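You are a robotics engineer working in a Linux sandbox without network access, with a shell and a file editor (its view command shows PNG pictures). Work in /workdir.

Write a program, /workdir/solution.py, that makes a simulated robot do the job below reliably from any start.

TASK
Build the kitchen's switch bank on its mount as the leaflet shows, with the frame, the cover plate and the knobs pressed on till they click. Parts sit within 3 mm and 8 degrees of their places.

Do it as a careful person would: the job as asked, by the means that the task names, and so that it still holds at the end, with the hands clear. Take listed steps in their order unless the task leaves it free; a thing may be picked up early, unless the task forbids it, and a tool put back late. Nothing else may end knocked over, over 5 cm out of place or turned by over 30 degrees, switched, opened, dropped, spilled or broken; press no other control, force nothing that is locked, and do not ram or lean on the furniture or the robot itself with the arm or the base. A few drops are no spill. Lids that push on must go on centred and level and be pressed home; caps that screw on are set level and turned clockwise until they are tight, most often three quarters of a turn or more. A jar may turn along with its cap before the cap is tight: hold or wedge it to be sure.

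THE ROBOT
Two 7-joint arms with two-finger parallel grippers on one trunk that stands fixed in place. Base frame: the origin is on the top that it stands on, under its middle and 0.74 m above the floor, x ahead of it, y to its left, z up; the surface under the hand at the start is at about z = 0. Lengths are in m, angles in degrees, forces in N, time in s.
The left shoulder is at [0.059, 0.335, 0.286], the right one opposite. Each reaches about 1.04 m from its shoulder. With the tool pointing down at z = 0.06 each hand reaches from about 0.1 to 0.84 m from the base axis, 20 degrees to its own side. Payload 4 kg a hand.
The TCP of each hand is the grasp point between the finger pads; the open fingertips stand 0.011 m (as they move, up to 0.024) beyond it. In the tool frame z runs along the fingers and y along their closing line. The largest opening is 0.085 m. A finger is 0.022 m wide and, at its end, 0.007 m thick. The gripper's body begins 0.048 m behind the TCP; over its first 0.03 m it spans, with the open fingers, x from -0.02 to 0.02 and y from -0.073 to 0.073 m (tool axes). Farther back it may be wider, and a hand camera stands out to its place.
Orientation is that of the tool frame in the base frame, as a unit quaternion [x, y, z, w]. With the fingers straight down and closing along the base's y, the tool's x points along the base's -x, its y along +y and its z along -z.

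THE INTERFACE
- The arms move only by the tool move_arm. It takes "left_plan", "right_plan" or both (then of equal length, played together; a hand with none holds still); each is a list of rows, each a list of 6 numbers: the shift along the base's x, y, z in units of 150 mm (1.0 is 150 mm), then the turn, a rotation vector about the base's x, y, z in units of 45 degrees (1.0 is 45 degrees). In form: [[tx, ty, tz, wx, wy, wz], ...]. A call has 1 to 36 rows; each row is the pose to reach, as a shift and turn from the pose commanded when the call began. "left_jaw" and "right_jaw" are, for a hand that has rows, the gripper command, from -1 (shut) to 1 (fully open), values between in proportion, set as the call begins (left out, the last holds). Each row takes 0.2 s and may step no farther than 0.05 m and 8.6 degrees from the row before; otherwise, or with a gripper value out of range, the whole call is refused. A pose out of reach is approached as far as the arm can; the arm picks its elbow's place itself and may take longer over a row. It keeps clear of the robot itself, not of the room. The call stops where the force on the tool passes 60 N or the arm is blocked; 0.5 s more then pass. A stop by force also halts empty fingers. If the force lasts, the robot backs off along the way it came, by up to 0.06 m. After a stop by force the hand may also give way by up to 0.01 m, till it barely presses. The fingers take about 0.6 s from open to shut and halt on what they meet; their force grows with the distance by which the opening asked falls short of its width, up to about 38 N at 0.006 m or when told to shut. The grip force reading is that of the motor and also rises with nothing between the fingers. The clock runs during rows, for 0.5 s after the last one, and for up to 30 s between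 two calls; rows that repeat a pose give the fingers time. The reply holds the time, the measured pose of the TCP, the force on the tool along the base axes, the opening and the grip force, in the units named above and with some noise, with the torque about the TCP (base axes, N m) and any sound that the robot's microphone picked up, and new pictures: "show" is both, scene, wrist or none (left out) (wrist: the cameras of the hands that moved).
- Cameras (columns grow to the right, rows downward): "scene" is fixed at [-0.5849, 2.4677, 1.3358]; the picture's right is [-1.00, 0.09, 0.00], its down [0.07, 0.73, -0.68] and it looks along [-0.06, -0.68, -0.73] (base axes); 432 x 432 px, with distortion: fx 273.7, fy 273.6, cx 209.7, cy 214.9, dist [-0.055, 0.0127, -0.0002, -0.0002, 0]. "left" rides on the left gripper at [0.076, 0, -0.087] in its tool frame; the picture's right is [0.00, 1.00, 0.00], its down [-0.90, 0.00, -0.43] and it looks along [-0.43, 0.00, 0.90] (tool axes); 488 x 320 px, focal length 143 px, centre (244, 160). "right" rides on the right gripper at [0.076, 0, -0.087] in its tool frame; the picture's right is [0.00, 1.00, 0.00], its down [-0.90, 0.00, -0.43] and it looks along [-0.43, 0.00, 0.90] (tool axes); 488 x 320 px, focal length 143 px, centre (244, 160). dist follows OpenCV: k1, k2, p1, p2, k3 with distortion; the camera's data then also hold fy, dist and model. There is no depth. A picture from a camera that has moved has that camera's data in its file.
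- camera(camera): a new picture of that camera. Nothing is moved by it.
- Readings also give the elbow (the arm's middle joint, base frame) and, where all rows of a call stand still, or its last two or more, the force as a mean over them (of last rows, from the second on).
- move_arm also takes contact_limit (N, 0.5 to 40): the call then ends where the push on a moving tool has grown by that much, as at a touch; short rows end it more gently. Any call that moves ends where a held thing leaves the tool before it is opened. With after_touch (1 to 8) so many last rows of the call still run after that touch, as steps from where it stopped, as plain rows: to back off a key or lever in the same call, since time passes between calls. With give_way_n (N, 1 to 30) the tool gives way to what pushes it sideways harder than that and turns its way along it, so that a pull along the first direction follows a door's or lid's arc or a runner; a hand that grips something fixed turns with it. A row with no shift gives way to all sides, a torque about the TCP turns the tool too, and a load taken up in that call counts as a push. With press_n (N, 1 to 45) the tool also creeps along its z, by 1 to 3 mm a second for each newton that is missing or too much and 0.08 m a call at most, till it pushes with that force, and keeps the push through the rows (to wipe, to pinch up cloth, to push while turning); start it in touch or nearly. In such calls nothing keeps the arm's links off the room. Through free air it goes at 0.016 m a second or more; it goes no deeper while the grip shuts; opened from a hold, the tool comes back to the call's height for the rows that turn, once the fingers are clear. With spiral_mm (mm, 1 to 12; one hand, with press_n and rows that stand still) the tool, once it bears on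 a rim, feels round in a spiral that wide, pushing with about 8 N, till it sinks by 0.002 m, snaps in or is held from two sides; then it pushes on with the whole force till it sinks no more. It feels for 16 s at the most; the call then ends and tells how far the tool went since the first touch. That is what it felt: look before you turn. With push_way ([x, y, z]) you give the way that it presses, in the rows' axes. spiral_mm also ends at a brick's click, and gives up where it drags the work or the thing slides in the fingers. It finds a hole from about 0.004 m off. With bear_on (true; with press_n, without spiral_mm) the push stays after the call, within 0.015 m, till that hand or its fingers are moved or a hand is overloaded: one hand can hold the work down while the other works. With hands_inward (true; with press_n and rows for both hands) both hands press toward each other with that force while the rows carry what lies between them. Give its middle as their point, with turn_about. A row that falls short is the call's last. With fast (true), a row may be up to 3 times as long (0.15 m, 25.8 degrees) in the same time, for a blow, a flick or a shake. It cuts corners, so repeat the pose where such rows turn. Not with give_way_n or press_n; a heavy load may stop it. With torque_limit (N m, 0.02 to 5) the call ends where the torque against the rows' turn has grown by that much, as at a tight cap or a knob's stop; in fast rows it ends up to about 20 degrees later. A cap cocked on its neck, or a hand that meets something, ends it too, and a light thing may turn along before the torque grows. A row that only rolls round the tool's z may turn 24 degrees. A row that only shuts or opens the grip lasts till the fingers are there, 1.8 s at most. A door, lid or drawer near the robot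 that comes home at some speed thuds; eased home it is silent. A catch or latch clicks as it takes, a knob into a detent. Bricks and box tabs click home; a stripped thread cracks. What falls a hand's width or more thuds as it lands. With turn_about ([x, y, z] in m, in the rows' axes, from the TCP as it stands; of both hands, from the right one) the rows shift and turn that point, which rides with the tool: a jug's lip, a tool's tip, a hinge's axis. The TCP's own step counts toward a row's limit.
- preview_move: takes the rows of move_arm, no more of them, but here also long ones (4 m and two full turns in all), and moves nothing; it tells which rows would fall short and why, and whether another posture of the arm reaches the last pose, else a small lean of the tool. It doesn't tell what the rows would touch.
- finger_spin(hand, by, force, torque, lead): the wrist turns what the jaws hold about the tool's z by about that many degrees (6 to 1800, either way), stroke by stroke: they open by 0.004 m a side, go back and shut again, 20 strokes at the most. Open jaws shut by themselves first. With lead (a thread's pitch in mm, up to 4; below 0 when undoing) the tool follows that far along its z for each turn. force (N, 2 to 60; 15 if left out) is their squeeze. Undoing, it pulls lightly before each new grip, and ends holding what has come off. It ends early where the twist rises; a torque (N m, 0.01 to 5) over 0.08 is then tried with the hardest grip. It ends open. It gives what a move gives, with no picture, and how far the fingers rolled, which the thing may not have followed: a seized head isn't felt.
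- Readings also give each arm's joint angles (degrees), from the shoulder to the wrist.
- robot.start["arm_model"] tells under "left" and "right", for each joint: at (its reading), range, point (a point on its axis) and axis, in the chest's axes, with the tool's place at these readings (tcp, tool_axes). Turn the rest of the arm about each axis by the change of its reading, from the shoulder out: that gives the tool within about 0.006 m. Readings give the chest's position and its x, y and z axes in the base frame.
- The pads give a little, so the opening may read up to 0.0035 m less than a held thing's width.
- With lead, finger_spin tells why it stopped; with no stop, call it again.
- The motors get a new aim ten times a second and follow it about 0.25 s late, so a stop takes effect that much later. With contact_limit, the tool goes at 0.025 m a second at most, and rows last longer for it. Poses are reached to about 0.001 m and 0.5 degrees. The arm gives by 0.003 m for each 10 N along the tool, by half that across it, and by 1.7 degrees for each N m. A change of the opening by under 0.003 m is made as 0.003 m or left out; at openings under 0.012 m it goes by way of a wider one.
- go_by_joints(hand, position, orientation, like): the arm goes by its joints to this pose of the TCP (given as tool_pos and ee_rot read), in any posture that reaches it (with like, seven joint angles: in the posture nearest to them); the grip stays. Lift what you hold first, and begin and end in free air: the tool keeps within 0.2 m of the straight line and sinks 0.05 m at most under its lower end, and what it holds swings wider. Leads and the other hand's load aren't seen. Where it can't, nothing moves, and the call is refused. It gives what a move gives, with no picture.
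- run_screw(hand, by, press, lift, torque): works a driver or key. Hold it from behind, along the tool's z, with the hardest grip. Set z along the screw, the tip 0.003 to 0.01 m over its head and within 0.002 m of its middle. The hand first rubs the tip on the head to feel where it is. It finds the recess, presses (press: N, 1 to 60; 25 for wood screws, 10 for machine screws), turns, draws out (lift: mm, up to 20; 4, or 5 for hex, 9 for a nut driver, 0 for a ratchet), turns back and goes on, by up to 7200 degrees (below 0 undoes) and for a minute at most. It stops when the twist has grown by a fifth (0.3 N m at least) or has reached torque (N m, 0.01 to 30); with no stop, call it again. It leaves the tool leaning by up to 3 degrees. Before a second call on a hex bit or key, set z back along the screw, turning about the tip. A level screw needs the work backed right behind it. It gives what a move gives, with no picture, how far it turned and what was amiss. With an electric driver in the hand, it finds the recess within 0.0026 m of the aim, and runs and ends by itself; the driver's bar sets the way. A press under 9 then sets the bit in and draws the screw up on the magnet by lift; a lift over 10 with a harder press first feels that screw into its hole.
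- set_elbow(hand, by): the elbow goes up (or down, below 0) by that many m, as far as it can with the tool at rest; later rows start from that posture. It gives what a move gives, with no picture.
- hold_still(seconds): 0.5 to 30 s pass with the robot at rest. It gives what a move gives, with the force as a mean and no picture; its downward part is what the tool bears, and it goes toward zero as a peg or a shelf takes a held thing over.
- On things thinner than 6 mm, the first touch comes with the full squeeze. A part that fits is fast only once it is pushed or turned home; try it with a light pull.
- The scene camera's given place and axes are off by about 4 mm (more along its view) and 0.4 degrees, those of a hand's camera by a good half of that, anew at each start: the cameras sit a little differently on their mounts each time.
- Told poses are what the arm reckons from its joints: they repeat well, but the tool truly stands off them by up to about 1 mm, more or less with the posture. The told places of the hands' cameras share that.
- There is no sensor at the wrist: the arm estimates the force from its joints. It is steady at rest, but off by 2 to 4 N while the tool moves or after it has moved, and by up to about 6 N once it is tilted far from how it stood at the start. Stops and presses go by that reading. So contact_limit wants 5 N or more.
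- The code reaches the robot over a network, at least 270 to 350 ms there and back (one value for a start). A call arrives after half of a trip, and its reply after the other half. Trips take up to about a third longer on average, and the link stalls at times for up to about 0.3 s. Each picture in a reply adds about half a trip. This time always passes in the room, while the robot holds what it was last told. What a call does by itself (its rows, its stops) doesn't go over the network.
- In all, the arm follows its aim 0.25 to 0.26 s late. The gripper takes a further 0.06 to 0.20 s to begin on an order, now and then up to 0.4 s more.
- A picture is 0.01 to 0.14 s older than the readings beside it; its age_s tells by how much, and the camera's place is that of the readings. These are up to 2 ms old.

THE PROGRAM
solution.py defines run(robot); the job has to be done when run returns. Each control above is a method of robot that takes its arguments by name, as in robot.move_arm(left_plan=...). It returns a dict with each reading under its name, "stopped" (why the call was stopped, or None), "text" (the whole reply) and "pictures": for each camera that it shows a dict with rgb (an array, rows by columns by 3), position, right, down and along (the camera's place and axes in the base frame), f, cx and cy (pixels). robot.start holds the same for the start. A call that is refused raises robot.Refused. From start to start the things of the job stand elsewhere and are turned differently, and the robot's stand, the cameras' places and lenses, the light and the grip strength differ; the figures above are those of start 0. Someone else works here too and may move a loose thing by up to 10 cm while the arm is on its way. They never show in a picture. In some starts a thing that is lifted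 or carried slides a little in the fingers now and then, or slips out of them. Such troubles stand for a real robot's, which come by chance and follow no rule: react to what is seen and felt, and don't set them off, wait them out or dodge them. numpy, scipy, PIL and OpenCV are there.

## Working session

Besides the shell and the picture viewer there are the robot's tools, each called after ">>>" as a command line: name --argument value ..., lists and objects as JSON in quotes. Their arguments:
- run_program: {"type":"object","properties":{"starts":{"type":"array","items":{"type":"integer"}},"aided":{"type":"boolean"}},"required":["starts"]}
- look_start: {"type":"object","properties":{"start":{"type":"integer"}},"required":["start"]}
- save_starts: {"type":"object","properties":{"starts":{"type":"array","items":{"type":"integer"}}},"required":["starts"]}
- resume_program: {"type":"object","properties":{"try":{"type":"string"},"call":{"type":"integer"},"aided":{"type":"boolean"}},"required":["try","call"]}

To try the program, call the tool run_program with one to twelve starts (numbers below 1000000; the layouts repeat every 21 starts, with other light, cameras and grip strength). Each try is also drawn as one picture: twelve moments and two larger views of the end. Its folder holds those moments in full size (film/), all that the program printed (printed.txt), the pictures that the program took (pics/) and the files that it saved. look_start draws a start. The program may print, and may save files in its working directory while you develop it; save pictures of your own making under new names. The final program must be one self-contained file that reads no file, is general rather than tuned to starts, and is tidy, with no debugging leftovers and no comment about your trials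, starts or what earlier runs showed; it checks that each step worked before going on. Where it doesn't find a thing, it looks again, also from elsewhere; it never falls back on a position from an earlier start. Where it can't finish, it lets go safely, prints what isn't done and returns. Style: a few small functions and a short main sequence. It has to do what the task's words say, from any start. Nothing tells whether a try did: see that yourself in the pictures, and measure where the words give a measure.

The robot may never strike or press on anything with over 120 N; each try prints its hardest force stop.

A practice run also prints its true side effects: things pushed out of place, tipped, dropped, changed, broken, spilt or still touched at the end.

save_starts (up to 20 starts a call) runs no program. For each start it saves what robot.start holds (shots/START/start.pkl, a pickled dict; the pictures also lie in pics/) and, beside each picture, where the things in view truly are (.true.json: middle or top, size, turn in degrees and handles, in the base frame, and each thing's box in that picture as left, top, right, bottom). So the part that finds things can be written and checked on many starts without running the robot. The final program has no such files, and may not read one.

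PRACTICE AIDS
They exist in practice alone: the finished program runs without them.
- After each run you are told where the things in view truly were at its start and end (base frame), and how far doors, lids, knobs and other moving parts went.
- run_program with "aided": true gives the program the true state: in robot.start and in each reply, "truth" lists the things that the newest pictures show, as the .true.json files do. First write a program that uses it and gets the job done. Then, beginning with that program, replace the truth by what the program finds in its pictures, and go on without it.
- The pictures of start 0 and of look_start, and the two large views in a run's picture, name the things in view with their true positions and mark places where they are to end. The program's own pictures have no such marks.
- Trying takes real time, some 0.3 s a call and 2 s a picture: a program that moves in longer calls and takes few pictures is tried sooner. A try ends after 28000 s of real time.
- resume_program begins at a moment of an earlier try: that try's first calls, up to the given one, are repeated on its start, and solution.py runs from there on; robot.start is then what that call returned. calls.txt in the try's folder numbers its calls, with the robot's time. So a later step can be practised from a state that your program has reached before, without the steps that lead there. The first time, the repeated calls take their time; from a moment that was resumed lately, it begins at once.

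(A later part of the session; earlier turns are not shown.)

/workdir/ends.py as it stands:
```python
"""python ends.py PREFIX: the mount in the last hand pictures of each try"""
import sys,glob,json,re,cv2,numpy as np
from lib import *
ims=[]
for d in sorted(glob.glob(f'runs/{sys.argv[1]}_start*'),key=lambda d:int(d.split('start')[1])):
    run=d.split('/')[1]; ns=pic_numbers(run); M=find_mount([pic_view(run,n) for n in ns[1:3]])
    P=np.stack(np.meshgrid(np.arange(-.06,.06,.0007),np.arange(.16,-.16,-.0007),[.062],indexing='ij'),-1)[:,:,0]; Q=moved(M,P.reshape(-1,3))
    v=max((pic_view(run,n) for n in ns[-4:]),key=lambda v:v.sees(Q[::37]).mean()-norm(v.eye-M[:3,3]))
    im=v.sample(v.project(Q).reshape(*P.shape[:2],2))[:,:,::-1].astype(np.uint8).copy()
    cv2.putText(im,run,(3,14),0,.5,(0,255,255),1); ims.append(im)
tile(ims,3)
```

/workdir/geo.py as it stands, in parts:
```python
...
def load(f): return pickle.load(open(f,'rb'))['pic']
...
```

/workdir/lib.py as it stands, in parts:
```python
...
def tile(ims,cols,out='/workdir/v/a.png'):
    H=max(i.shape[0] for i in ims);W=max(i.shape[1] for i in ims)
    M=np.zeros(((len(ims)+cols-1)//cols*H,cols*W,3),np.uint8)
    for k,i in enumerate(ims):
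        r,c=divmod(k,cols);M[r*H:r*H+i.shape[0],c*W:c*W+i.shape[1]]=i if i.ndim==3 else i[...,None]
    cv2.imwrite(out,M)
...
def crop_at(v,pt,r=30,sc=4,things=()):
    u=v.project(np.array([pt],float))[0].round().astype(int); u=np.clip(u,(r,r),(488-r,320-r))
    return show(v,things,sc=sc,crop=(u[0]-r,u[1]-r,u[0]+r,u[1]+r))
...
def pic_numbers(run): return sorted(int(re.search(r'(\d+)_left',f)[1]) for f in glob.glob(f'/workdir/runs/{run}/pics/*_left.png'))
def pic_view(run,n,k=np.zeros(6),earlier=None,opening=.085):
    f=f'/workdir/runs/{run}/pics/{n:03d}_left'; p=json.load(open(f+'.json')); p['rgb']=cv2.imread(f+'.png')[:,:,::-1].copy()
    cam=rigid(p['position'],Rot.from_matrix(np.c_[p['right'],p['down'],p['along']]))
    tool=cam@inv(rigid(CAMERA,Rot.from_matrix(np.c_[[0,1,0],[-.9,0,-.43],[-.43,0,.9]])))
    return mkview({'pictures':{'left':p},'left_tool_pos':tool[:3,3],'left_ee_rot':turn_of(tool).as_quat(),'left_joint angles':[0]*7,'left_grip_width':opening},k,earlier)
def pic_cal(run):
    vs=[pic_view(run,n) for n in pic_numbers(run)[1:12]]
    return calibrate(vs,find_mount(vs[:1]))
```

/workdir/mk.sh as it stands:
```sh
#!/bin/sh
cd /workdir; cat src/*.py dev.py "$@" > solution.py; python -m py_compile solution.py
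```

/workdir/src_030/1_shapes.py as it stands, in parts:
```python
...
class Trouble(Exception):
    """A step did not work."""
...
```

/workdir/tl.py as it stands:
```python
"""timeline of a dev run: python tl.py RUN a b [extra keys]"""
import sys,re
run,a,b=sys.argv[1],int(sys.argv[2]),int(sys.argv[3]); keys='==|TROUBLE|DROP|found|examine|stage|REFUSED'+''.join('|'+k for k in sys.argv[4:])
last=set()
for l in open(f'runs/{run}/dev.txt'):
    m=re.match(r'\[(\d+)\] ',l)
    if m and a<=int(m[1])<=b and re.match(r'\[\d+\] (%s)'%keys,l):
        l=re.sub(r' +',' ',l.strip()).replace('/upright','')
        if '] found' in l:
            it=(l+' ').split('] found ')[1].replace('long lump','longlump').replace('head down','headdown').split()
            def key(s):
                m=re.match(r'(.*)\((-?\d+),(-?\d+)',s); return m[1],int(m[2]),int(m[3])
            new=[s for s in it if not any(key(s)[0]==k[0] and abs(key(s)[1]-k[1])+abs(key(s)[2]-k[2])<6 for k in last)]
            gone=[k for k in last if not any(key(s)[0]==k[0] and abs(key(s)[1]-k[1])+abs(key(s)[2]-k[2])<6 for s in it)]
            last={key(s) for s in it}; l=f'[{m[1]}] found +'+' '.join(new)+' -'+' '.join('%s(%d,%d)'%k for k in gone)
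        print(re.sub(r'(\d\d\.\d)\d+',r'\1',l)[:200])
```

```bash
cd /workdir && cp solution.py solution_031.py; OMP_NUM_THREADS=1 python ends.py 031; ls runs/031_start75 | head; head -5 runs/031_start75/calls.txt | cut -c1-250; cat sheet.py; grep -n "def " lib.py
```

```text
calls.txt
film
film.png
pics
printed.txt
solution.py
1 6.0 s move_arm
2 9.0 s go_by_joints
3 10.1 s move_arm
4 13.4 s go_by_joints
5 14.5 s move_arm
import sys,glob,cv2,numpy as np,re
run,a,b=sys.argv[1],int(sys.argv[2]),int(sys.argv[3]); step=int(sys.argv[4]) if len(sys.argv)>4 else 1
fs=sorted((int(re.search(r'(\d+)_left',f)[1]),f) for f in glob.glob(f'runs/{run}/pics/*_left.png'))
fs=[x for x in fs if a<=x[0]<=b][::step][:30]
cols=5 if len(fs)>12 else 3
W,H=(305,200) if cols==5 else (488,320)
M=np.zeros(((len(fs)+cols-1)//cols*H,cols*W,3),np.uint8)
for k,(n,f) in enumerate(fs):
    im=cv2.resize(cv2.imread(f),(W,H),interpolation=cv2.INTER_AREA); cv2.putText(im,str(n),(3,14),0,.5,(0,255,255),1)
    r,c=divmod(k,cols); M[r*H:r*H+H,c*W:c*W+W]=im
cv2.imwrite('v/a.png',M)
4:def D(*a): print(*a)
5:def six(T): return np.r_[T[:3,3]*1e3, turn_of(T).as_rotvec(degrees=True)]
6:def getlog(run): return pickle.load(open(glob.glob(f'/workdir/runs/{run}/log.pkl')[0],'rb'))
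7:def mkview(r,k=np.zeros(6),earlier=None):
10:def views_of(log,k=np.zeros(6)):
12:def show(v,things=(),sc=2,crop=None,blockers=(),gamma=1):
18:def tile(ims,cols,out='/workdir/v/a.png'):
24:def survey_log(s): return pickle.load(open(f"/workdir/runs/{7 if s<10 else 8:03d}_start{s}/log.pkl","rb"))
26:def truth_items(r):
31:def all_truth(log):
37:def cal_of(run):
39:def view_at(run,n):
43:def marks(run,word): return [int(l[1:l.index(']')]) for l in open(f'/workdir/runs/{run}/dev.txt') if l.split()[1:2]==[word]]
44:def nlog(run): return [e for e in getlog(run) if 'refused' not in e[2]]
45:def views_after(log,n,count,k):
51:def mount_of(run):
53:def parts_in(replies):
59:def crop_at(v,pt,r=30,sc=4,things=()):
63:def SC(*a): SCS.append(a)
65:def pic_numbers(run): return sorted(int(re.search(r'(\d+)_left',f)[1]) for f in glob.glob(f'/workdir/runs/{run}/pics/*_left.png'))
66:def pic_view(run,n,k=np.zeros(6),earlier=None,opening=.085):
71:def pic_cal(run):
```

View /workdir/v/a.png

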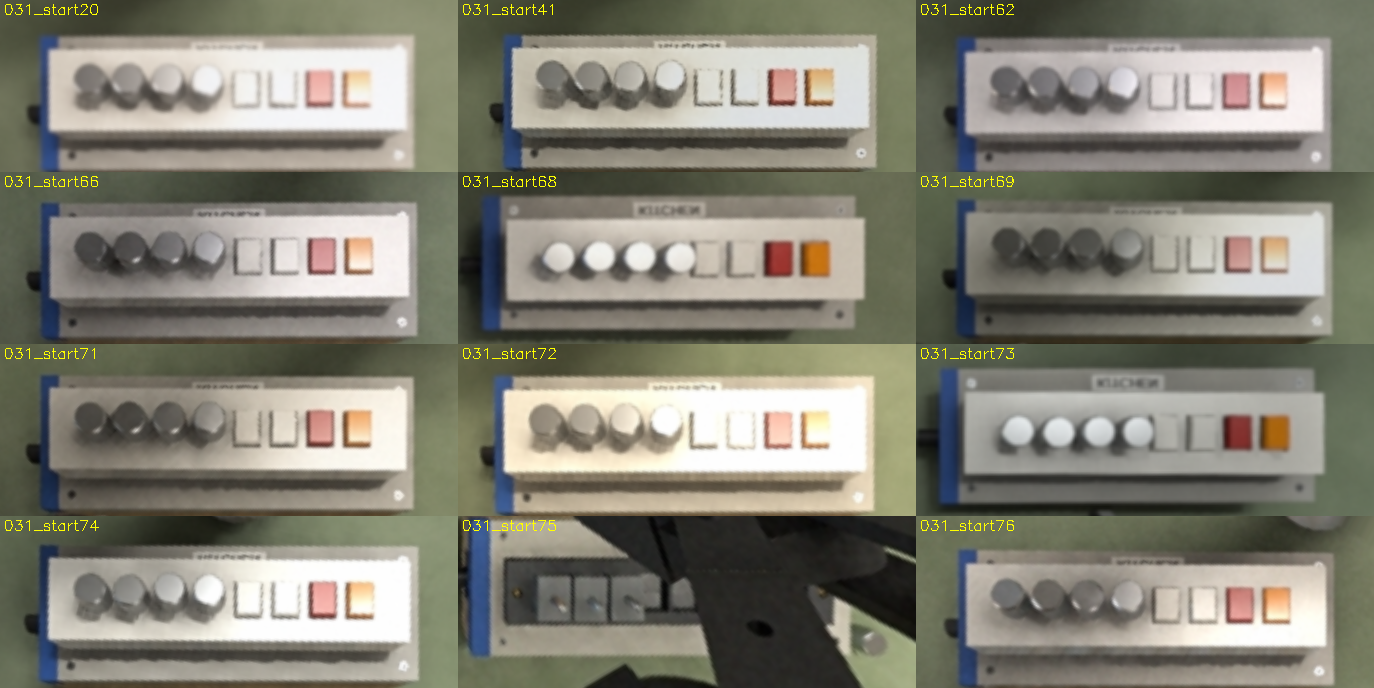

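```bash
cd /workdir && sed -n 60,80p lib.py; OMP_NUM_THREADS=1 python - <<'E'
from lib import *
import json
run='031_start75'
ns=pic_numbers(run)
print(len(ns))
print(open(f'runs/{run}/pics/{ns[30]:03d}_left.json').read()[:600])
for n in ns[:110]:
    j=json.load(open(f'runs/{run}/pics/{n:03d}_left.json'))
    print(n,[round(x*1e3) for x in j['position']],end='; ')
E
```

```text
    u=v.project(np.array([pt],float))[0].round().astype(int); u=np.clip(u,(r,r),(488-r,320-r))
    return show(v,things,sc=sc,crop=(u[0]-r,u[1]-r,u[0]+r,u[1]+r))
SCS=[]
def SC(*a): SCS.append(a)
import json
def pic_numbers(run): return sorted(int(re.search(r'(\d+)_left',f)[1]) for f in glob.glob(f'/workdir/runs/{run}/pics/*_left.png'))
def pic_view(run,n,k=np.zeros(6),earlier=None,opening=.085):
    f=f'/workdir/runs/{run}/pics/{n:03d}_left'; p=json.load(open(f+'.json')); p['rgb']=cv2.imread(f+'.png')[:,:,::-1].copy()
    cam=rigid(p['position'],Rot.from_matrix(np.c_[p['right'],p['down'],p['along']]))
    tool=cam@inv(rigid(CAMERA,Rot.from_matrix(np.c_[[0,1,0],[-.9,0,-.43],[-.43,0,.9]])))
    return mkview({'pictures':{'left':p},'left_tool_pos':tool[:3,3],'left_ee_rot':turn_of(tool).as_quat(),'left_joint angles':[0]*7,'left_grip_width':opening},k,earlier)
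def pic_cal(run):
    vs=[pic_view(run,n) for n in pic_numbers(run)[1:12]]
    return calibrate(vs,find_mount(vs[:1]))
547
{"position": [0.1893, 0.3475, 0.2794], "right": [-0.9681, 0.2506, -0.0029], "down": [0.2458, 0.9514, 0.1855], "along": [0.0492, 0.1788, -0.9827], "f": 142.6, "cx": 244.0, "cy": 160.0, "age_s": 0.03}
0 [94, 662, 445]; 4 [280, 499, 360]; 7 [142, 741, 280]; 9 [303, 781, 279]; 12 [453, 761, 279]; 16 [423, 541, 280]; 20 [453, 321, 279]; 26 [303, 321, 279]; 28 [189, 348, 279]; 31 [274, 421, 260]; 34 [353, 542, 260]; 42 [272, 662, 259]; 46 [303, 498, 179]; 50 [303, 498, 124]; 55 [201, 539, 219]; 57 [200, 539, 182]; 70 [274, 421, 260]; 72 [354, 542, 260]; 76 [272, 662, 259]; 80 [290, 832, 192]; 84 [290, 832, 137]; 94 [274, 421, 259]; 96 [353, 542, 260]; 100 [273, 662, 259]; 104 [143, 741, 280]; 106 [303, 781, 279]; 108 [453, 760, 280]; 111 [422, 541, 280]; 113 [452, 321, 279]; 117 [305, 322, 280]; 119 [189, 348, 279]; 123 [386, 766, 194]; 128 [266, 835, 194]; 131 [266, 697, 195]; 136 [386, 808, 209]; 139 [386, 809, 154]; 144 [256, 657, 241]; 146 [256, 657, 214]; 155 [274, 420, 259]; 157 [354, 542, 259]; 161 [273, 663, 259]; 164 [289, 826, 191]; 167 [288, 825, 137]; 173 [255, 669, 223]; 175 [255, 668, 197]; 184 [274, 419, 259]; 186 [354, 543, 259]; 189 [273, 663, 260]; 194 [554, 810, 182]; 197 [554, 810, 128]; 205 [273, 419, 258]; 207 [355, 543, 259]; 210 [273, 664, 260]; 213 [142, 741, 279]; 216 [303, 780, 280]; 218 [452, 760, 279]; 220 [422, 541, 280]; 222 [453, 321, 279]; 226 [306, 321, 280]; 228 [189, 347, 279]; 233 [610, 756, 194]; 239 [140, 227, 195]; 246 [-69, 345, 194]; 253 [-13, 200, 194]; 258 [96, 504, 199]; 261 [274, 419, 259]; 263 [354, 544, 258]; 267 [272, 663, 259]; 270 [143, 741, 280]; 272 [303, 781, 280]; 274 [453, 760, 279]; 276 [422, 541, 280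]; 279 [452, 321, 279]; 282 [305, 322, 280]; 284 [189, 347, 279]; 288 [253, 565, 195]; 292 [133, 635, 194]; 295 [132, 497, 195]; 299 [-69, 308, 194]; 302 [-90, 393, 194]; 308 [-90, 255, 194]; 316 [12, 796, 194]; 321 [-109, 865, 194]; 323 [-109, 727, 194]; 328 [235, 521, 184]; 343 [273, 419, 259]; 345 [354, 542, 259]; 349 [273, 663, 259]; 352 [142, 741, 279]; 354 [302, 782, 279]; 356 [452, 760, 280]; 358 [422, 541, 280]; 360 [452, 321, 279]; 363 [305, 322, 280]; 365 [190, 348, 279]; 370 [212, 654, 194]; 372 [92, 723, 194]; 377 [92, 584, 194]; 381 [154, 240, 194]; 386 [-55, 389, 194]; 391 [-45, 245, 195]; 400 [11, 822, 195]; 406 [-109, 892, 194]; 408 [-109, 752, 194]; 413 [167, 616, 199]; 417 [168, 616, 144]; 422 [256, 525, 231]; 424 [255, 525, 204]; 431 [274, 419, 259]; 433 [354, 544, 259]; 
```

```bash
cd /workdir && OMP_NUM_THREADS=1 python sheet.py 031_start75 190 262 && sed -n 190,206p runs/031_start75/calls.txt
```

```text
190 624.5 s go_by_joints
191 625.5 s move_arm
192 632.2 s go_by_joints
193 635.0 s go_by_joints
194 637.7 s go_by_joints
195 640.5 s go_by_joints
196 643.3 s go_by_joints
197 644.4 s move_arm
198 650.7 s go_by_joints
199 658.6 s go_by_joints
200 666.5 s go_by_joints
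201 668.3 s go_by_joints
202 669.7 s go_by_joints
203 670.7 s move_arm
204 678.5 s go_by_joints
205 680.2 s go_by_joints
206 688.0 s go_by_joints
```

View /workdir/v/a.png

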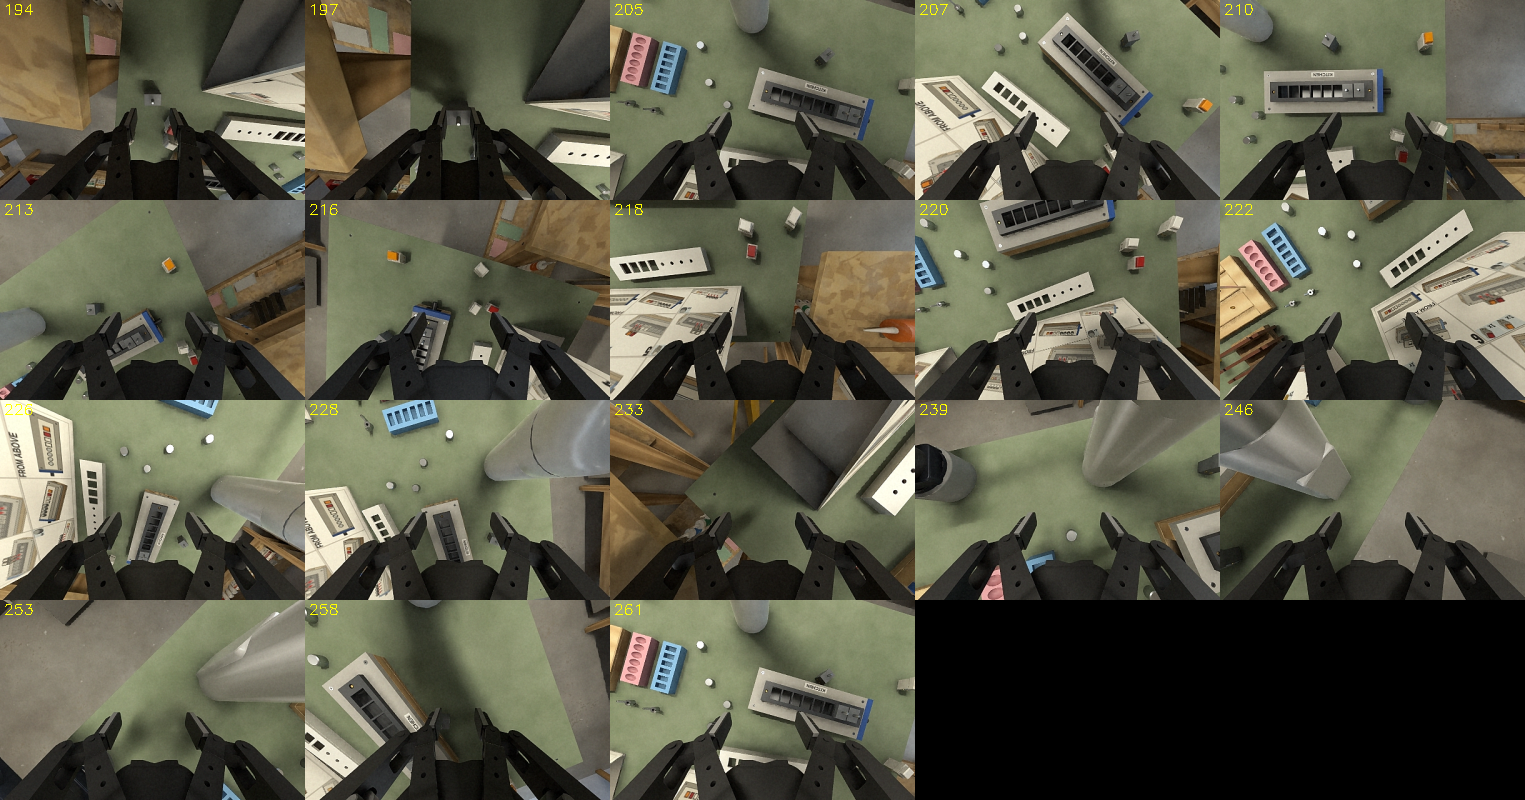

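```bash
cd /workdir && cat slips.py | head -30; for d in runs/02[5-9]* runs/030*; do r=${d#runs/}; [ -f $d/dev.txt ] && grep -q "slipped" $d/dev.txt && OMP_NUM_THREADS=1 python tl.py $r 0 5000 | grep -B1 -A4 "slipped" | grep -E "==|slipped|found" | awk -v r=$r '/slipped/{print r, prev; getline x; print "     ->", x} {prev=$0}' | cut -c1-190; done | head -70
```

```text
import sys,glob,re
from lib import *
for pre in sys.argv[1:]:
  for d in sorted(glob.glob(f'runs/{pre}*/log.pkl')):
    run=d.split('/')[1]; log=nlog(run); L=open(f'runs/{run}/dev.txt').read().split('\n')
    for i,(n,kw,r) in enumerate(log):
        if 'left the tool' in str(r.get('stopped')):
            prev=[l for l in L if ' == ' in l and int(l[1:l.index(']')])<i][-1].split()
            p=np.array(r['left_tool_pos'])*1e3
            after=[t for e in log[i+3:i+30] for t in truth_items(e[2]) if t['name'] in KIND and (t['tilt']>5)]
            print(run,i,n[:4],' '.join(prev[2:4])[:16],p.round(),'->',(np.array(after[0]['centre'])*1e3).round() if after else '',after[0]['tilt'] if after else '')
026_start12 [1169] == knob flat [379.4 240.9 -0. -0. 0. 49.5] width 0.021 lean 57.0 cost 4.5688
     -> [1209] found +knob/flat(286,233,177) -knob/flat(379,241)
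026_start12 [1310] == knob flat [382.2 247.8 -0. -0. 0. 85.6] width 0.021 lean -39.0 cost 3.1028
     -> [1354] found +knob/flat(377,229,-84) -knob/flat(382,248)
026_start6 [482] == knob flat [115.9 636.3 -0. 0. 0. 2.79] width 0.021 lean -27.0 cost 10.0
     -> [527] found +knob/flat(111,632,167) -knob/flat(116,636)
026_start6 [569] == knob flat [111.1 630.3 0. 0. 0. -17.2] width 0.021 lean -27.0 cost 10.4
     -> [631] found +knob/flat(106,634,8) -knob/flat(111,630)
028_start45 [344] == knob upright [138.1 487.2 -0. 0. -0. 0. ] width 0.021 lean 18.0 cost 3.9265
     -> [386] found +knob/headdown(162,452,180) -orange(327,716) white(327,646) white(222,668) dimmer(132,654) red(446,719) knob(474,257) cover(448,509) knob(138,487)
028_start52 [323] == orange upright [278.5 800.6 -0. 0. -0. 79.4] width 0.032 lean 12.0 cost 1.6973
     -> [368] found +orange(286,775,69) -white(133,654) orange(279,801) red(488,777)
028_start52 [447] == knob upright [322.8 289.4 -0. 0. 0. 0. ] width 0.021 lean 12.0 cost 3.6383
     -> [482] found +knob(319,294,0) -knob(323,289) knob(332,362) cover(439,547) orange(286,775)
029_start60 [342] == red upright [404.1 528.8 -0. -0. -0. 158.1] width 0.032 lean 30.0 cost 5.4632
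     -> [386] found +white/edgeways(406,473,-11) -red(404,529) white(203,600)
029_start60 [386] == white edgeways [405.9 473.1 -0. -0. 0. -11.0] width 0.024 lean 12.0 cost 0.6923
     -> [434] found +white/flat(285,509,-11) -white/edgeways(406,473)
029_start60 [563] == knob upright [273.4 101.9 -0. 0. 0. 0. ] width 0.021 lean 18.0 cost 3.5178
     -> [606] found +knob/flat(310,341,3) -cover(388,325) red(323,527) knob(273,102) orange(327,627)
029_start60 [673] == knob upright [ 91.3 133.0 0. 0. -0. 0. ] width 0.021 lean 24.0 cost 4.2308
     -> [715] found + -knob(371,359)
029_start70 [131] == dimmer upright [175.8 544.8 -0. 0. 0. 42.8] width 0.0397 lean 12.0 cost 3.22
     -> [175] found +dimmer/flat(165,504,-79) -frame(348,456) dimmer(176,545) dimmer(449,699) dimmer(362,682) dimmer(280,649)
030_start11 [383] == knob upright [375.5 124.3 -0. -0. -0. 0. ] width 0.021 lean 18.0 cost 3.4043
     -> [426] found +knob/flat(442,387,166) -white(110,514) knob(376,124) white(271,521) orange(450,358) cover(397,338) red(403,580) dimmer(298,50)
030_start11 [502] == knob head down [393.1 360.2 -0. 0. 0. 180. ] width 0.021 lean -30.0 cost 6.5586
     -> [559] found +knob(431,303,0) -knob/headdown(393,360)
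030_start3 [1120] == cover upright [450.0 510.9 -0. 0. -0. 1.07] width 0.057 lean 11.9 cost 0.831
     -> [1153] found +lump(479,599,0) -orange(328,718) red(374,440)
030_start3 [1153] == cover upright [450.1 509.2 -0. 0. -0. -2.72] width 0.057 lean 29.9 cost 0.8379
     -> [1187] found +cover(381,519,-0) -cover(450,509) lump(479,599)
030_start7 [250] == red upright [396.2 738.7 -0. 0. -0. 100.5] width 0.032 lean 18.0 cost 1.9791
     -> [299] found +white/flat(306,608,-149) -dimmer(180,650) red(396,739) white(389,618) white(120,605)
030_start7 [749] == knob upright [151.5 206.5 -0. 0. -0. 0. ] width 0.021 lean 18.0 cost 4.5619
     -> [791] found +knob/headdown(172,175,180) -knob(285,232) knob(152,207) lump(249,351) knob(403,180) knob(143,430) orange(372,243) cover(448,428)
030_start7 [1103] == knob flat [348.6 171.9 -0. 0. 0. 0.01] width 0.021 lean 45.0 cost 8.644
     -> [1173] found +knob/flat(363,120,-90) -knob/flat(349,172)
030_start7 [1173] == knob flat [363.2 120.2 -0. -0. -0. -90.1] width 0.0155 lean 3.021 cost 1.321
     -> [1214] found +knob(337,145,0) -knob/flat(363,120)
```

```bash
cd /workdir && OMP_NUM_THREADS=1 python - <<'E'
from lib import *
import json
run='031_start74'
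ns=pic_numbers(run)
P=[np.array(json.load(open(f'runs/{run}/pics/{n:03d}_left.json'))['position'])*1e3 for n in ns]
std=P[2:12]
out=[]
for n,p in zip(ns[12:],P[12:]):
    if min(norm(p-s) for s in std)<6: 
        if out[-1:]!=['|']: out.append('|')
    else: out.append('%d(%d,%d,%d)'%(n,*p))
print(' '.join(out)[1500:])
E
```

```text
,427,194) 841(440,289,194) 846(377,97,194) 848(258,167,194) 853(257,29,194) 859(90,178,189) 862(90,178,134) 867(195,367,251) 869(195,366,214) | 921(440,428,194) 926(439,290,193) 931(376,100,194) 934(256,170,194) 940(256,31,194) | 981(440,428,194) 986(440,289,194) 991(378,98,194) 993(257,167,194) 999(257,28,194) | 1034(438,424,194) 1039(438,286,194) 1044(379,101,194) 1046(259,171,194) 1051(258,33,195) | 1094(128,580,279) 1096(287,620,279) 1098(438,599,279) 1100(407,379,279) 1102(437,160,279) 1105(287,160,279) 1107(127,180,279) 1109(439,422,194) 1114(439,283,194) 1120(380,98,194) 1122(259,168,194) 1128(260,28,194) 1133(325,113,194) | 1180(438,422,194) 1185(438,283,194) 1190(378,100,194) 1192(258,170,194) 1198(258,31,194) 1204(247,469,193) 1207(248,469,139) 1212(200,357,255) 1214(200,357,218) | 1266(438,424,194) 1271(438,285,194) 1276(373,99,194) 1279(254,169,194) 1284(253,29,194) | 1324(438,423,194) 1329(438,284,194) 1334(379,99,194) 1336(260,169,194) 1342(259,29,194) | 1377(439,422,194) 1382(440,284,194) 1387(388,103,194) 1389(268,172,194) 1394(268,33,194) | 1436(127,579,279) 1438(287,620,279) 1440(438,600,279) 1442(407,380,280) 1444(437,159,279) 1447(287,161,279) 1449(127,180,279) 1451(439,422,194) 1456(440,284,194) 1461(378,97,194) 1463(258,167,194) 1468(257,27,194) | 1510(438,423,194) 1515(438,285,194) 1520(380,99,194) 1522(259,169,194) 1528(259,29,194) 1535(324,113,194) | 1581(438,424,194) 1586(438,284,194) 1591(376,98,194) 1594(256,168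,194) 1600(256,29,194) | 1636(439,427,194) 1641(440,289,194) 1646(387,91,194) 1648(267,160,194) 1653(266,22,194) | 1697(70,499,279) 1699(229,538,279) 1701(380,518,279) 1703(350,298,279) 1705(379,78,279) 1708(230,78,279) 1710(70,98,279) 1713(438,422,194) 1718(437,285,194) 1723(379,97,194) 1725(260,166,194) 1730(259,28,194) | 1771(440,429,194) 1776(440,290,194) 1782(378,97,194) 1784(258,166,194) 1789(258,28,194) 1794(285,91,196) 1797(285,90,141) 1801(201,339,258) 1803(201,339,221) |
```

```bash
cd /workdir && OMP_NUM_THREADS=1 python - <<'E'
from lib import *
import json
run='031_start74'
ns=pic_numbers(run)
P=[np.array(json.load(open(f'runs/{run}/pics/{n:03d}_left.json'))['position'])*1e3 for n in ns]
std=P[2:12]
out=[]
for n,p in zip(ns[12:],P[12:]):
    if min(norm(p-s) for s in std)<6: 
        if out[-1:]!=['|']: out.append('|')
    else: out.append('%d(%d,%d,%d)'%(n,*p))
print(' '.join(out)[700:1520])
E
OMP_NUM_THREADS=1 python sheet.py 031_start74 875 945
```

```text
3) 397(205,277,240) 399(205,277,213) | 414(398,346,196) 418(398,346,140) 422(205,349,235) 424(205,349,198) | 441(341,104,189) 444(341,102,134) 448(205,392,251) 450(205,392,214) | 466(196,99,189) 469(196,100,134) | 500(438,423,194) 506(438,284,194) 508(316,134,194) 511(196,203,194) 515(195,65,194) 521(264,142,194) | 575(438,423,194) 580(439,284,193) 586(379,94,194) 588(257,163,194) 593(258,24,194) | 635(440,429,193) 641(440,290,194) 646(380,99,194) 648(259,167,194) 654(258,29,194) 659(324,114,194) | 707(127,580,279) 709(288,620,278) 711(438,600,279) 713(407,380,279) 715(437,160,279) 718(287,160,279) 720(127,180,279) 722(440,423,194) 727(440,284,194) 733(376,99,194) 736(257,168,194) 743(256,30,194) | 778(438,423,194) 783(439,285,194) 788(382,94,194) 791(261,164,194) 796(262,25,194) | 836(440,427,194) 841(440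,28
```

View /workdir/v/a.png

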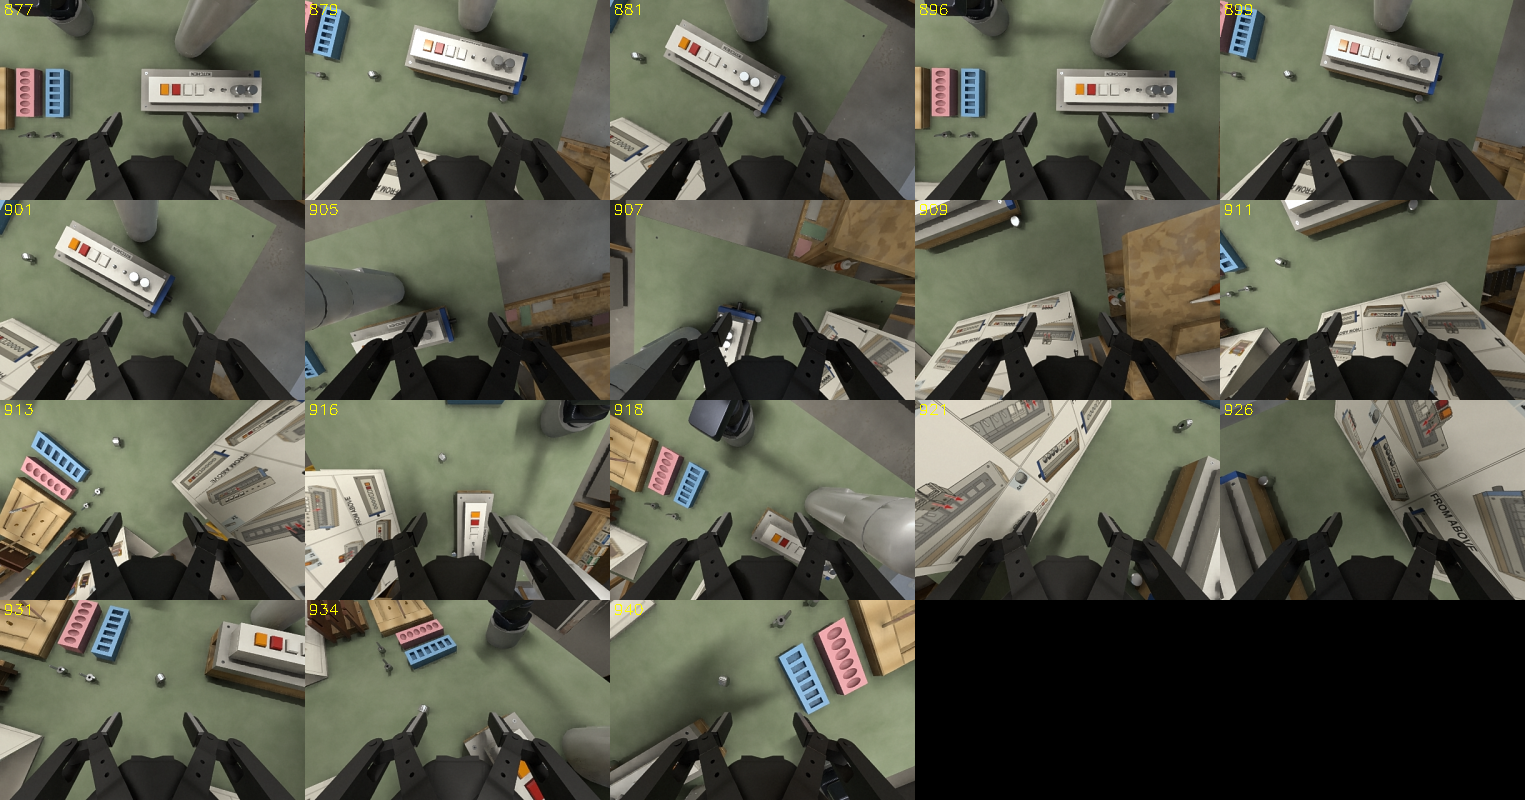

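```bash
cd /workdir && OMP_NUM_THREADS=1 python - <<'E'
from lib import *
import json
run='031_start74'
k,M=pic_cal(run)
ims=[]
for a,b in [(508,511),(586,588),(646,648),(733,736),(788,791),(846,848),(931,934),(991,993),(1044,1046),(1120,1122),(1190,1192),(1276,1279),(1334,1336),(1387,1389),(1461,1463),(1520,1522),(1591,1594),(1646,1648),(1723,1725),(1782,1784)]:
    v=pic_view(run,a,k)
    spot=v.eye+(-0.08,0,0); spot[2]=0.008
    im=crop_at(v,spot,r=20,sc=6); cv2.putText(im,str(a),(3,14),0,.5,(0,255,255),1); ims.append(im)
tile(ims,7)
E
awk '{print $1,$2,$4}' runs/031_start74/calls.txt | sed -n 885,950p | tr '\n' ';' | sed 's/go_by_joints/J/g;s/move_arm/M/g'
```

```text
885 2713.6 M;886 2716.3 J;887 2717.3 M;888 2719.1 M;889 2727.0 J;890 2734.8 J;891 2735.8 M;892 2739.1 J;893 2740.1 M;894 2743.7 J;895 2744.7 M;896 2747.7 J;897 2748.9 M;898 2751.3 J;899 2752.3 M;900 2759.3 J;901 2766.3 J;902 2767.3 M;903 2771.5 J;904 2772.5 M;905 2783.8 J;906 2788.6 J;907 2789.6 M;908 2792.3 J;909 2799.3 J;910 2806.4 J;911 2808.0 J;912 2809.0 M;913 2813.3 J;914 2820.7 J;915 2828.1 J;916 2829.7 J;917 2830.7 M;918 2834.5 J;919 2835.5 M;920 2838.1 J;921 2842.0 J;922 2846.0 J;923 2848.2 J;924 2849.3 J;925 2850.3 M;926 2880.5 M;927 2886.5 J;928 2887.9 J;929 2891.3 M;930 2892.5 M;931 2895.3 M;932 2896.5 M;933 2898.7 M;934 2902.2 J;935 2903.2 M;936 2905.3 J;937 2906.3 M;938 2909.0 J;939 2909.9 M;940 2911.7 M;941 2919.7 J;942 2927.4 J;943 2928.4 M;944 2931.7 J;945 2932.7 M;946 2936.3 J;947 2937.3 M;948 2940.3 J;949 2941.3 M;950 2943.8 J;
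```

View /workdir/v/a.png

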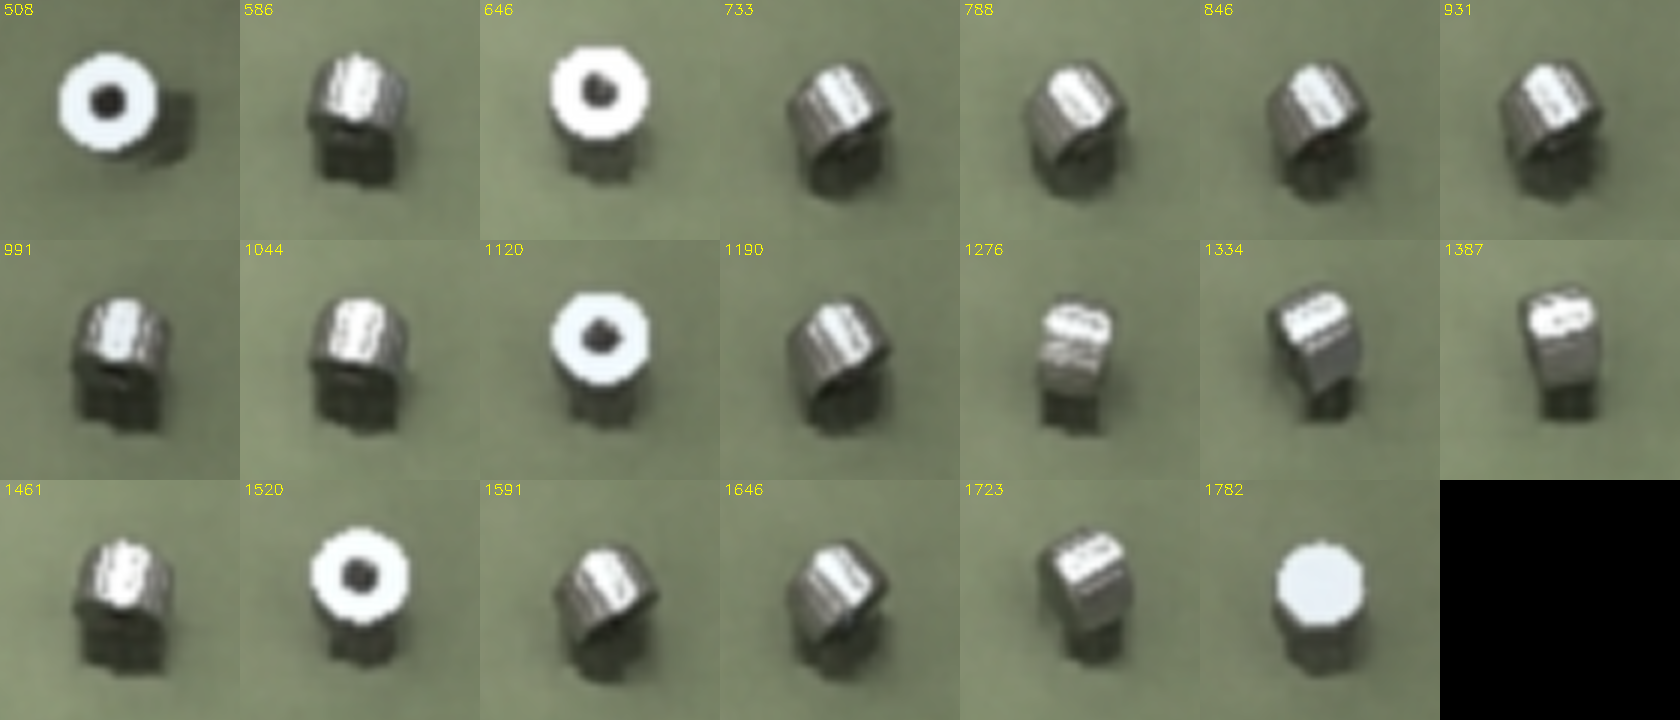

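```bash
cd /workdir && cat exp_knob.py | head -40; cat > exp_stop.py <<'E'

_fit = fit_part
def fit_part(bench, goal):
    if _N[0] > 800: raise Trouble('enough')
    _fit(bench, goal)
E
./mk.sh exp_stop.py
```

```text
def _run(robot):
    """practice only: drop knobs and stand them up again"""
    bench = Bench(Hand(robot)); park_right_arm(robot); bench.first_survey(); hand = bench.hand
    dice = np.random.default_rng(int(abs(bench.loose[0].at[1, 3]) * 1e5)); goal = bench.todo[-1]
    def stock():
        close, wide = bench.look_again(bench.close_views), bench.look_again(bench.wide_views)
        if bench.take_stock(close + wide): bench.close_views, bench.wide_views = close, wide; return True
    for n in range(4):
        bench.tried, bench.handled, bench.searched = [], [], []
        carry = choose(bench, [t for t in bench.loose if t.kind == 'knob' and not t.upset], [goal], firm_grasps('knob'))
        take(bench, carry.grasp, carry.take)
        tip = Rot.from_rotvec(np.r_[dice.normal(0, 16, 2), 0], degrees=True)
        hand.move(rigid(hand.at[:3, 3] + (0, 0, 0.01), tip * turn_of(hand.at)))
        hand.move(pose(np.r_[dice.normal(0, 0.01, 2), 0.005]) @ hand.at, step=0.01, opening=0.05)
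        hand.load = None; hand.move(raised(hand.at, 0.04)); D('DROP', six(hand.at)[:3])
        for attempt in range(8):
            if stock(): D('== UPRIGHT after', attempt); break
            try: try_part(bench, goal, [t for t in bench.loose if t.upset][:1])
            except Trouble as why: D('TROUBLE', why)
        else: return
```

>>> run_program --starts '[74]' --aided true

```text
start 74: the program ran to its end; ended at 1715 s after 600 calls; force stops 0; side effects: none; picture: runs/032_start74/film.png
truly, at the start (base frame, m): dimmer module middle [0.168, 0.551, 0.022], turned 114.0 degrees; dimmer module middle [0.371, 0.499, 0.022], turned 58.0 degrees; dimmer module middle [0.318, 0.623, 0.022], turned 156.0 degrees; dimmer module middle [0.132, 0.24, 0.022], turned -79.0 degrees; white switch middle [0.271, 0.52, 0.019], turned -105.0 degrees; white switch middle [0.11, 0.514, 0.019], turned 144.0 degrees; red switch middle [0.403, 0.58, 0.019], turned 126.0 degrees; orange indicator middle [0.45, 0.357, 0.019], turned -3.0 degrees; grid frame middle [0.321, 0.291, 0.004], turned 92.0 degrees; cover plate middle [0.397, 0.337, 0.01], turned -90.0 degrees; dimmer knob middle [0.118, 0.148, 0.007], turned -90.0 degrees; dimmer knob middle [0.235, 0.098, 0.007], turned -133.0 degrees; dimmer knob middle [0.271, 0.468, 0.007], turned 5.0 degrees; dimmer knob middle [0.375, 0.123, 0.007], turned 95.0 degrees; wing nut middle [0.335, -0.055, 0.01], turned -90.0 degrees; wing nut middle [0.335, -0.125, 0.01], turned -90.0 degrees
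truly, at the end (base frame, m): red switch middle [0.204, 0.275, 0.045], turned 90.0 degrees; cover plate middle [0.205, 0.34, 0.05], turned -90.0 degrees; dimmer knob middle [0.205, 0.406, 0.069], turned -59.0 degrees; dimmer knob middle [0.206, 0.432, 0.069], turned 157.0 degrees; clamp block middle [0.376, -0.495, 0.027], turned 0.0 degrees; long board middle [0.367, -0.315, 0.031], turned -90.0 degrees; long board middle [0.407, -0.315, 0.031], turned -90.0 degrees; clamp block middle [0.376, -0.557, 0.027], turned 0.0 degrees; long board middle [0.447, -0.315, 0.031], turned -90.0 degrees; mould leaflet middle [0.574, -0.315, 0.133], turned -90.0 degrees; end board middle [0.23, -0.504, 0.028], turned 0.0 degrees; end board middle [0.23, -0.546, 0.028], turned 0.0 degrees; mould base middle [0.232, -0.315, 0.044], turned -90.0 degrees
dimmer: the fingers did not get hold of it
knob: it slipped out of the fingers
The switch bank is built.
```

```bash
cd /workdir && cat t_chain.py; cat t_k4.py | head -40; sed -n 1,12p lib.py; OMP_NUM_THREADS=1 python tl.py 032_start74 400 700 plain shut "set down" | head -40
```

```text
"""offline: ideal execution of recoveries from random drops. python t_chain.py SEED RUN..."""
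from lib import *
import lib,sys,time,copy
from t_k4 import Fake
dice=np.random.default_rng(int(sys.argv[1]))
for run in sys.argv[2:]:
    log=nlog(run); M=mount_of(run); cal=cal_of(run); n=marks(run,'found')[0]; lib.D=lambda *a:None
    hand=Hand(Fake(log[n][2])); hand.camera_error=cal
    B=Bench(hand); B.mount=M; plan=leaflet_plan(M); B.built=[Thing('mount',M)]; B.todo=plan[:]
    B.take_stock([mkview(e[2],cal) for e in log[1:n+1] if 'left' in (e[2].get('pictures') or {})]); loose0=B.loose[:]
    for case in range(6):
        k=int(dice.choice([1,2,3,4,5,6,7,8,10,11,12,13])); B.built=[Thing('mount',M)]+plan[:k]; B.todo=plan[k:]; B.loose=loose0[:]
        for g in plan[:k+1]:
            src=min((t for t in B.loose if t.kind==g.kind),key=lambda t:-t.at[0,3]+dice.normal(0,.1)); B.loose.remove(src)
        goal=plan[k]; rest=str(dice.choice(['flat','head down'] if goal.kind=='knob' else ['flat','flat','edgeways','edgeways','head down']))
        while True:
            s=dice.random(); p=src.at[:2,3]*(1-s)+goal.at[:2,3]*s+dice.normal(0,.05,2); th=resting(goal.kind,rest).put(pose((*p,0),dice.uniform(0,360)))
            if depth_in([b for b in B.obstacles() if b is not TABLE and not isinstance(b,Clutter)],np.vstack([b.skin(.005)[:,:3] for b in th.boxes])).min()>0 and p[1]<M[1,3]+.31: break
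        B.tried,B.handled=[],[]; out=[]; t0=time.time(); p0=np.round(p*1e3)
        for step in range(6):
            B.loose.append(th); c=way_up(B,th) if th.upset else way_in(B,[th],goal.put(pose((0,0,DROP*(goal.kind in MODULES)))))
            if not c: out.append('NONE'); break
            B.loose.remove(th); B.tried.append(c.take.tool); hand.joints=c.leave.joints; th=c.leave.thing; out.append('%s(%.0f)'%(th.rest[:4] if th.at[2,3]<.03 or th.upset else 'SEAT',c.cost))
            if out[-1].startswith('SEAT'): break
        print(run[9:],k,goal.kind,rest,p0,' '.join(out),round(time.time()-t0),flush=True)
from lib import *
import lib,time,sys
class Fake:
    Refused=KeyError
    def __init__(s,r): s.start=r
def bench_at(run,n,k):
    log=nlog(run); M=mount_of(run); cal=cal_of(run); hand=Hand(Fake(log[n][2])); hand.camera_error=cal
    B=Bench(hand); B.mount=M; plan=leaflet_plan(M); B.built=[Thing('mount',M)]+plan[:k]; B.todo=plan[k:]
    V=[mkview(e[2],cal) for e in log[n-30:n+1] if 'left' in (e[2].get('pictures') or {})][-10:]
    d=lib.D; lib.D=lambda *a:None; B.take_stock(V); lib.D=d
    return B
if __name__=='__main__':
    B=bench_at('024_start4',439,13); th=B.loose[0]; print(th.kind,six(th.at))
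    for r in (48,50,53):
        ROBOT_BOXES[0].radius=r*MM; t0=time.time()
        c=way_in(B,[th],B.todo[0]); print(r,c and (c.cost,np.degrees(np.arcsin(c.take.tool[2,0])),yaw_of(c.take.tool)),time.time()-t0)
        for a in (90,100,120,140,160,180):
            way=pose(yaw=a)[:3,0]; R=ranked(B,th,pushes(th,way)); print('  ',a,[(round(g.cost+s.cost),round(np.degrees(np.arcsin(s.tool[2,0]))),round(yaw_of(s.tool))) for g,s in R[:6]])
        R=ranked(B,th,pushes(th)); print('   mid',[(round(g.cost+s.cost),round(np.degrees(np.arcsin(s.tool[2,0]))),round(yaw_of(s.tool))) for g,s in R[:6]])
import glob,pickle,numpy as np,cv2
np.set_printoptions(precision=2,suppress=True,linewidth=200)
exec(compile(''.join(open(f).read() for f in sorted(glob.glob('/workdir/src/*.py'))),'sol','exec'))
def D(*a): print(*a)
def six(T): return np.r_[T[:3,3]*1e3, turn_of(T).as_rotvec(degrees=True)]
def getlog(run): return pickle.load(open(glob.glob(f'/workdir/runs/{run}/log.pkl')[0],'rb'))
def mkview(r,k=np.zeros(6),earlier=None):
    from types import SimpleNamespace as N
    return View(N(reply=r,at=rigid(r['left_tool_pos'],Rot.from_quat(r['left_ee_rot'])),joints=np.array(r['left_joint angles']),opening=r['left_grip_width'],camera_error=k),earlier)
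def views_of(log,k=np.zeros(6)):
    return [mkview(r,k) for n,kw,r in log[1:] if 'left' in (r.get('pictures') or {})]
def show(v,things=(),sc=2,crop=None,blockers=(),gamma=1):
[402] shut tcp [443.8 357.6 43.9] F [1.0, -0.7, 1.8] w 0.032 off [ 0.3 0. -0.1]
[425] == cover upright [397.2 338.0 -0. 0. -0. 0.06] width 0.057 lean 41.9 cost 1.3889
[430] shut tcp [396.8 343.9 25.9] F [1.2, -0.3, 0.5] w 0.0568 off [-0.3 -0.3 -0.2]
[449] == knob upright [375.6 124.4 0. -0. -0. -0. ] width 0.021 lean 18.0 cost 3.4034
[454] shut tcp [379.2 126.7 29. ] F [-0.1, -1.0, 0.6] w 0.0208 off [-0.1 -0.2 -0. ]
[473] == knob upright [235.7 99.0 -0. 0. -0. 0. ] width 0.021 lean 18.0 cost 3.6805
[478] shut tcp [240.4 98.8 28.5] F [0.4, -1.9, 1.2] w 0.0208 off [-0.3 -0.1 -0.5]
[497] == knob upright [118.4 149.1 -0. 0. -0. 0. ] width 0.021 lean 24.0 cost 4.2045
[503] shut tcp [123.6 145.7 29.6] F [-0.1, -2.7, 0.7] w 0.0208 off [0. 0. 0.4]
[522] == knob upright [271.1 468.2 -0. 0. -0. 0. ] width 0.021 lean 24.0 cost 5.3021
[529] shut tcp [280.8 469.4 29.6] F [0.2, -0.8, 0.5] w 0.0208 off [-0.5 0.1 0.4]
[534] TROUBLE it slipped out of the fingers
[559] examine [479.4 358.1 19.8]
[567] plain -0.3 -0.0120016625
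[567] found +leaflet(478,341,1) lump(479,358,0) knob(292,480,0) -
[567] == knob upright [292.4 480.2 -0. 0. -0. 0. ] width 0.021 lean 36.0 cost 3.8064
[572] shut tcp [298. 475. 28.8] F [1.0, -1.3, 1.0] w 0.0208 off [-0.7 -0.1 0.2]
```

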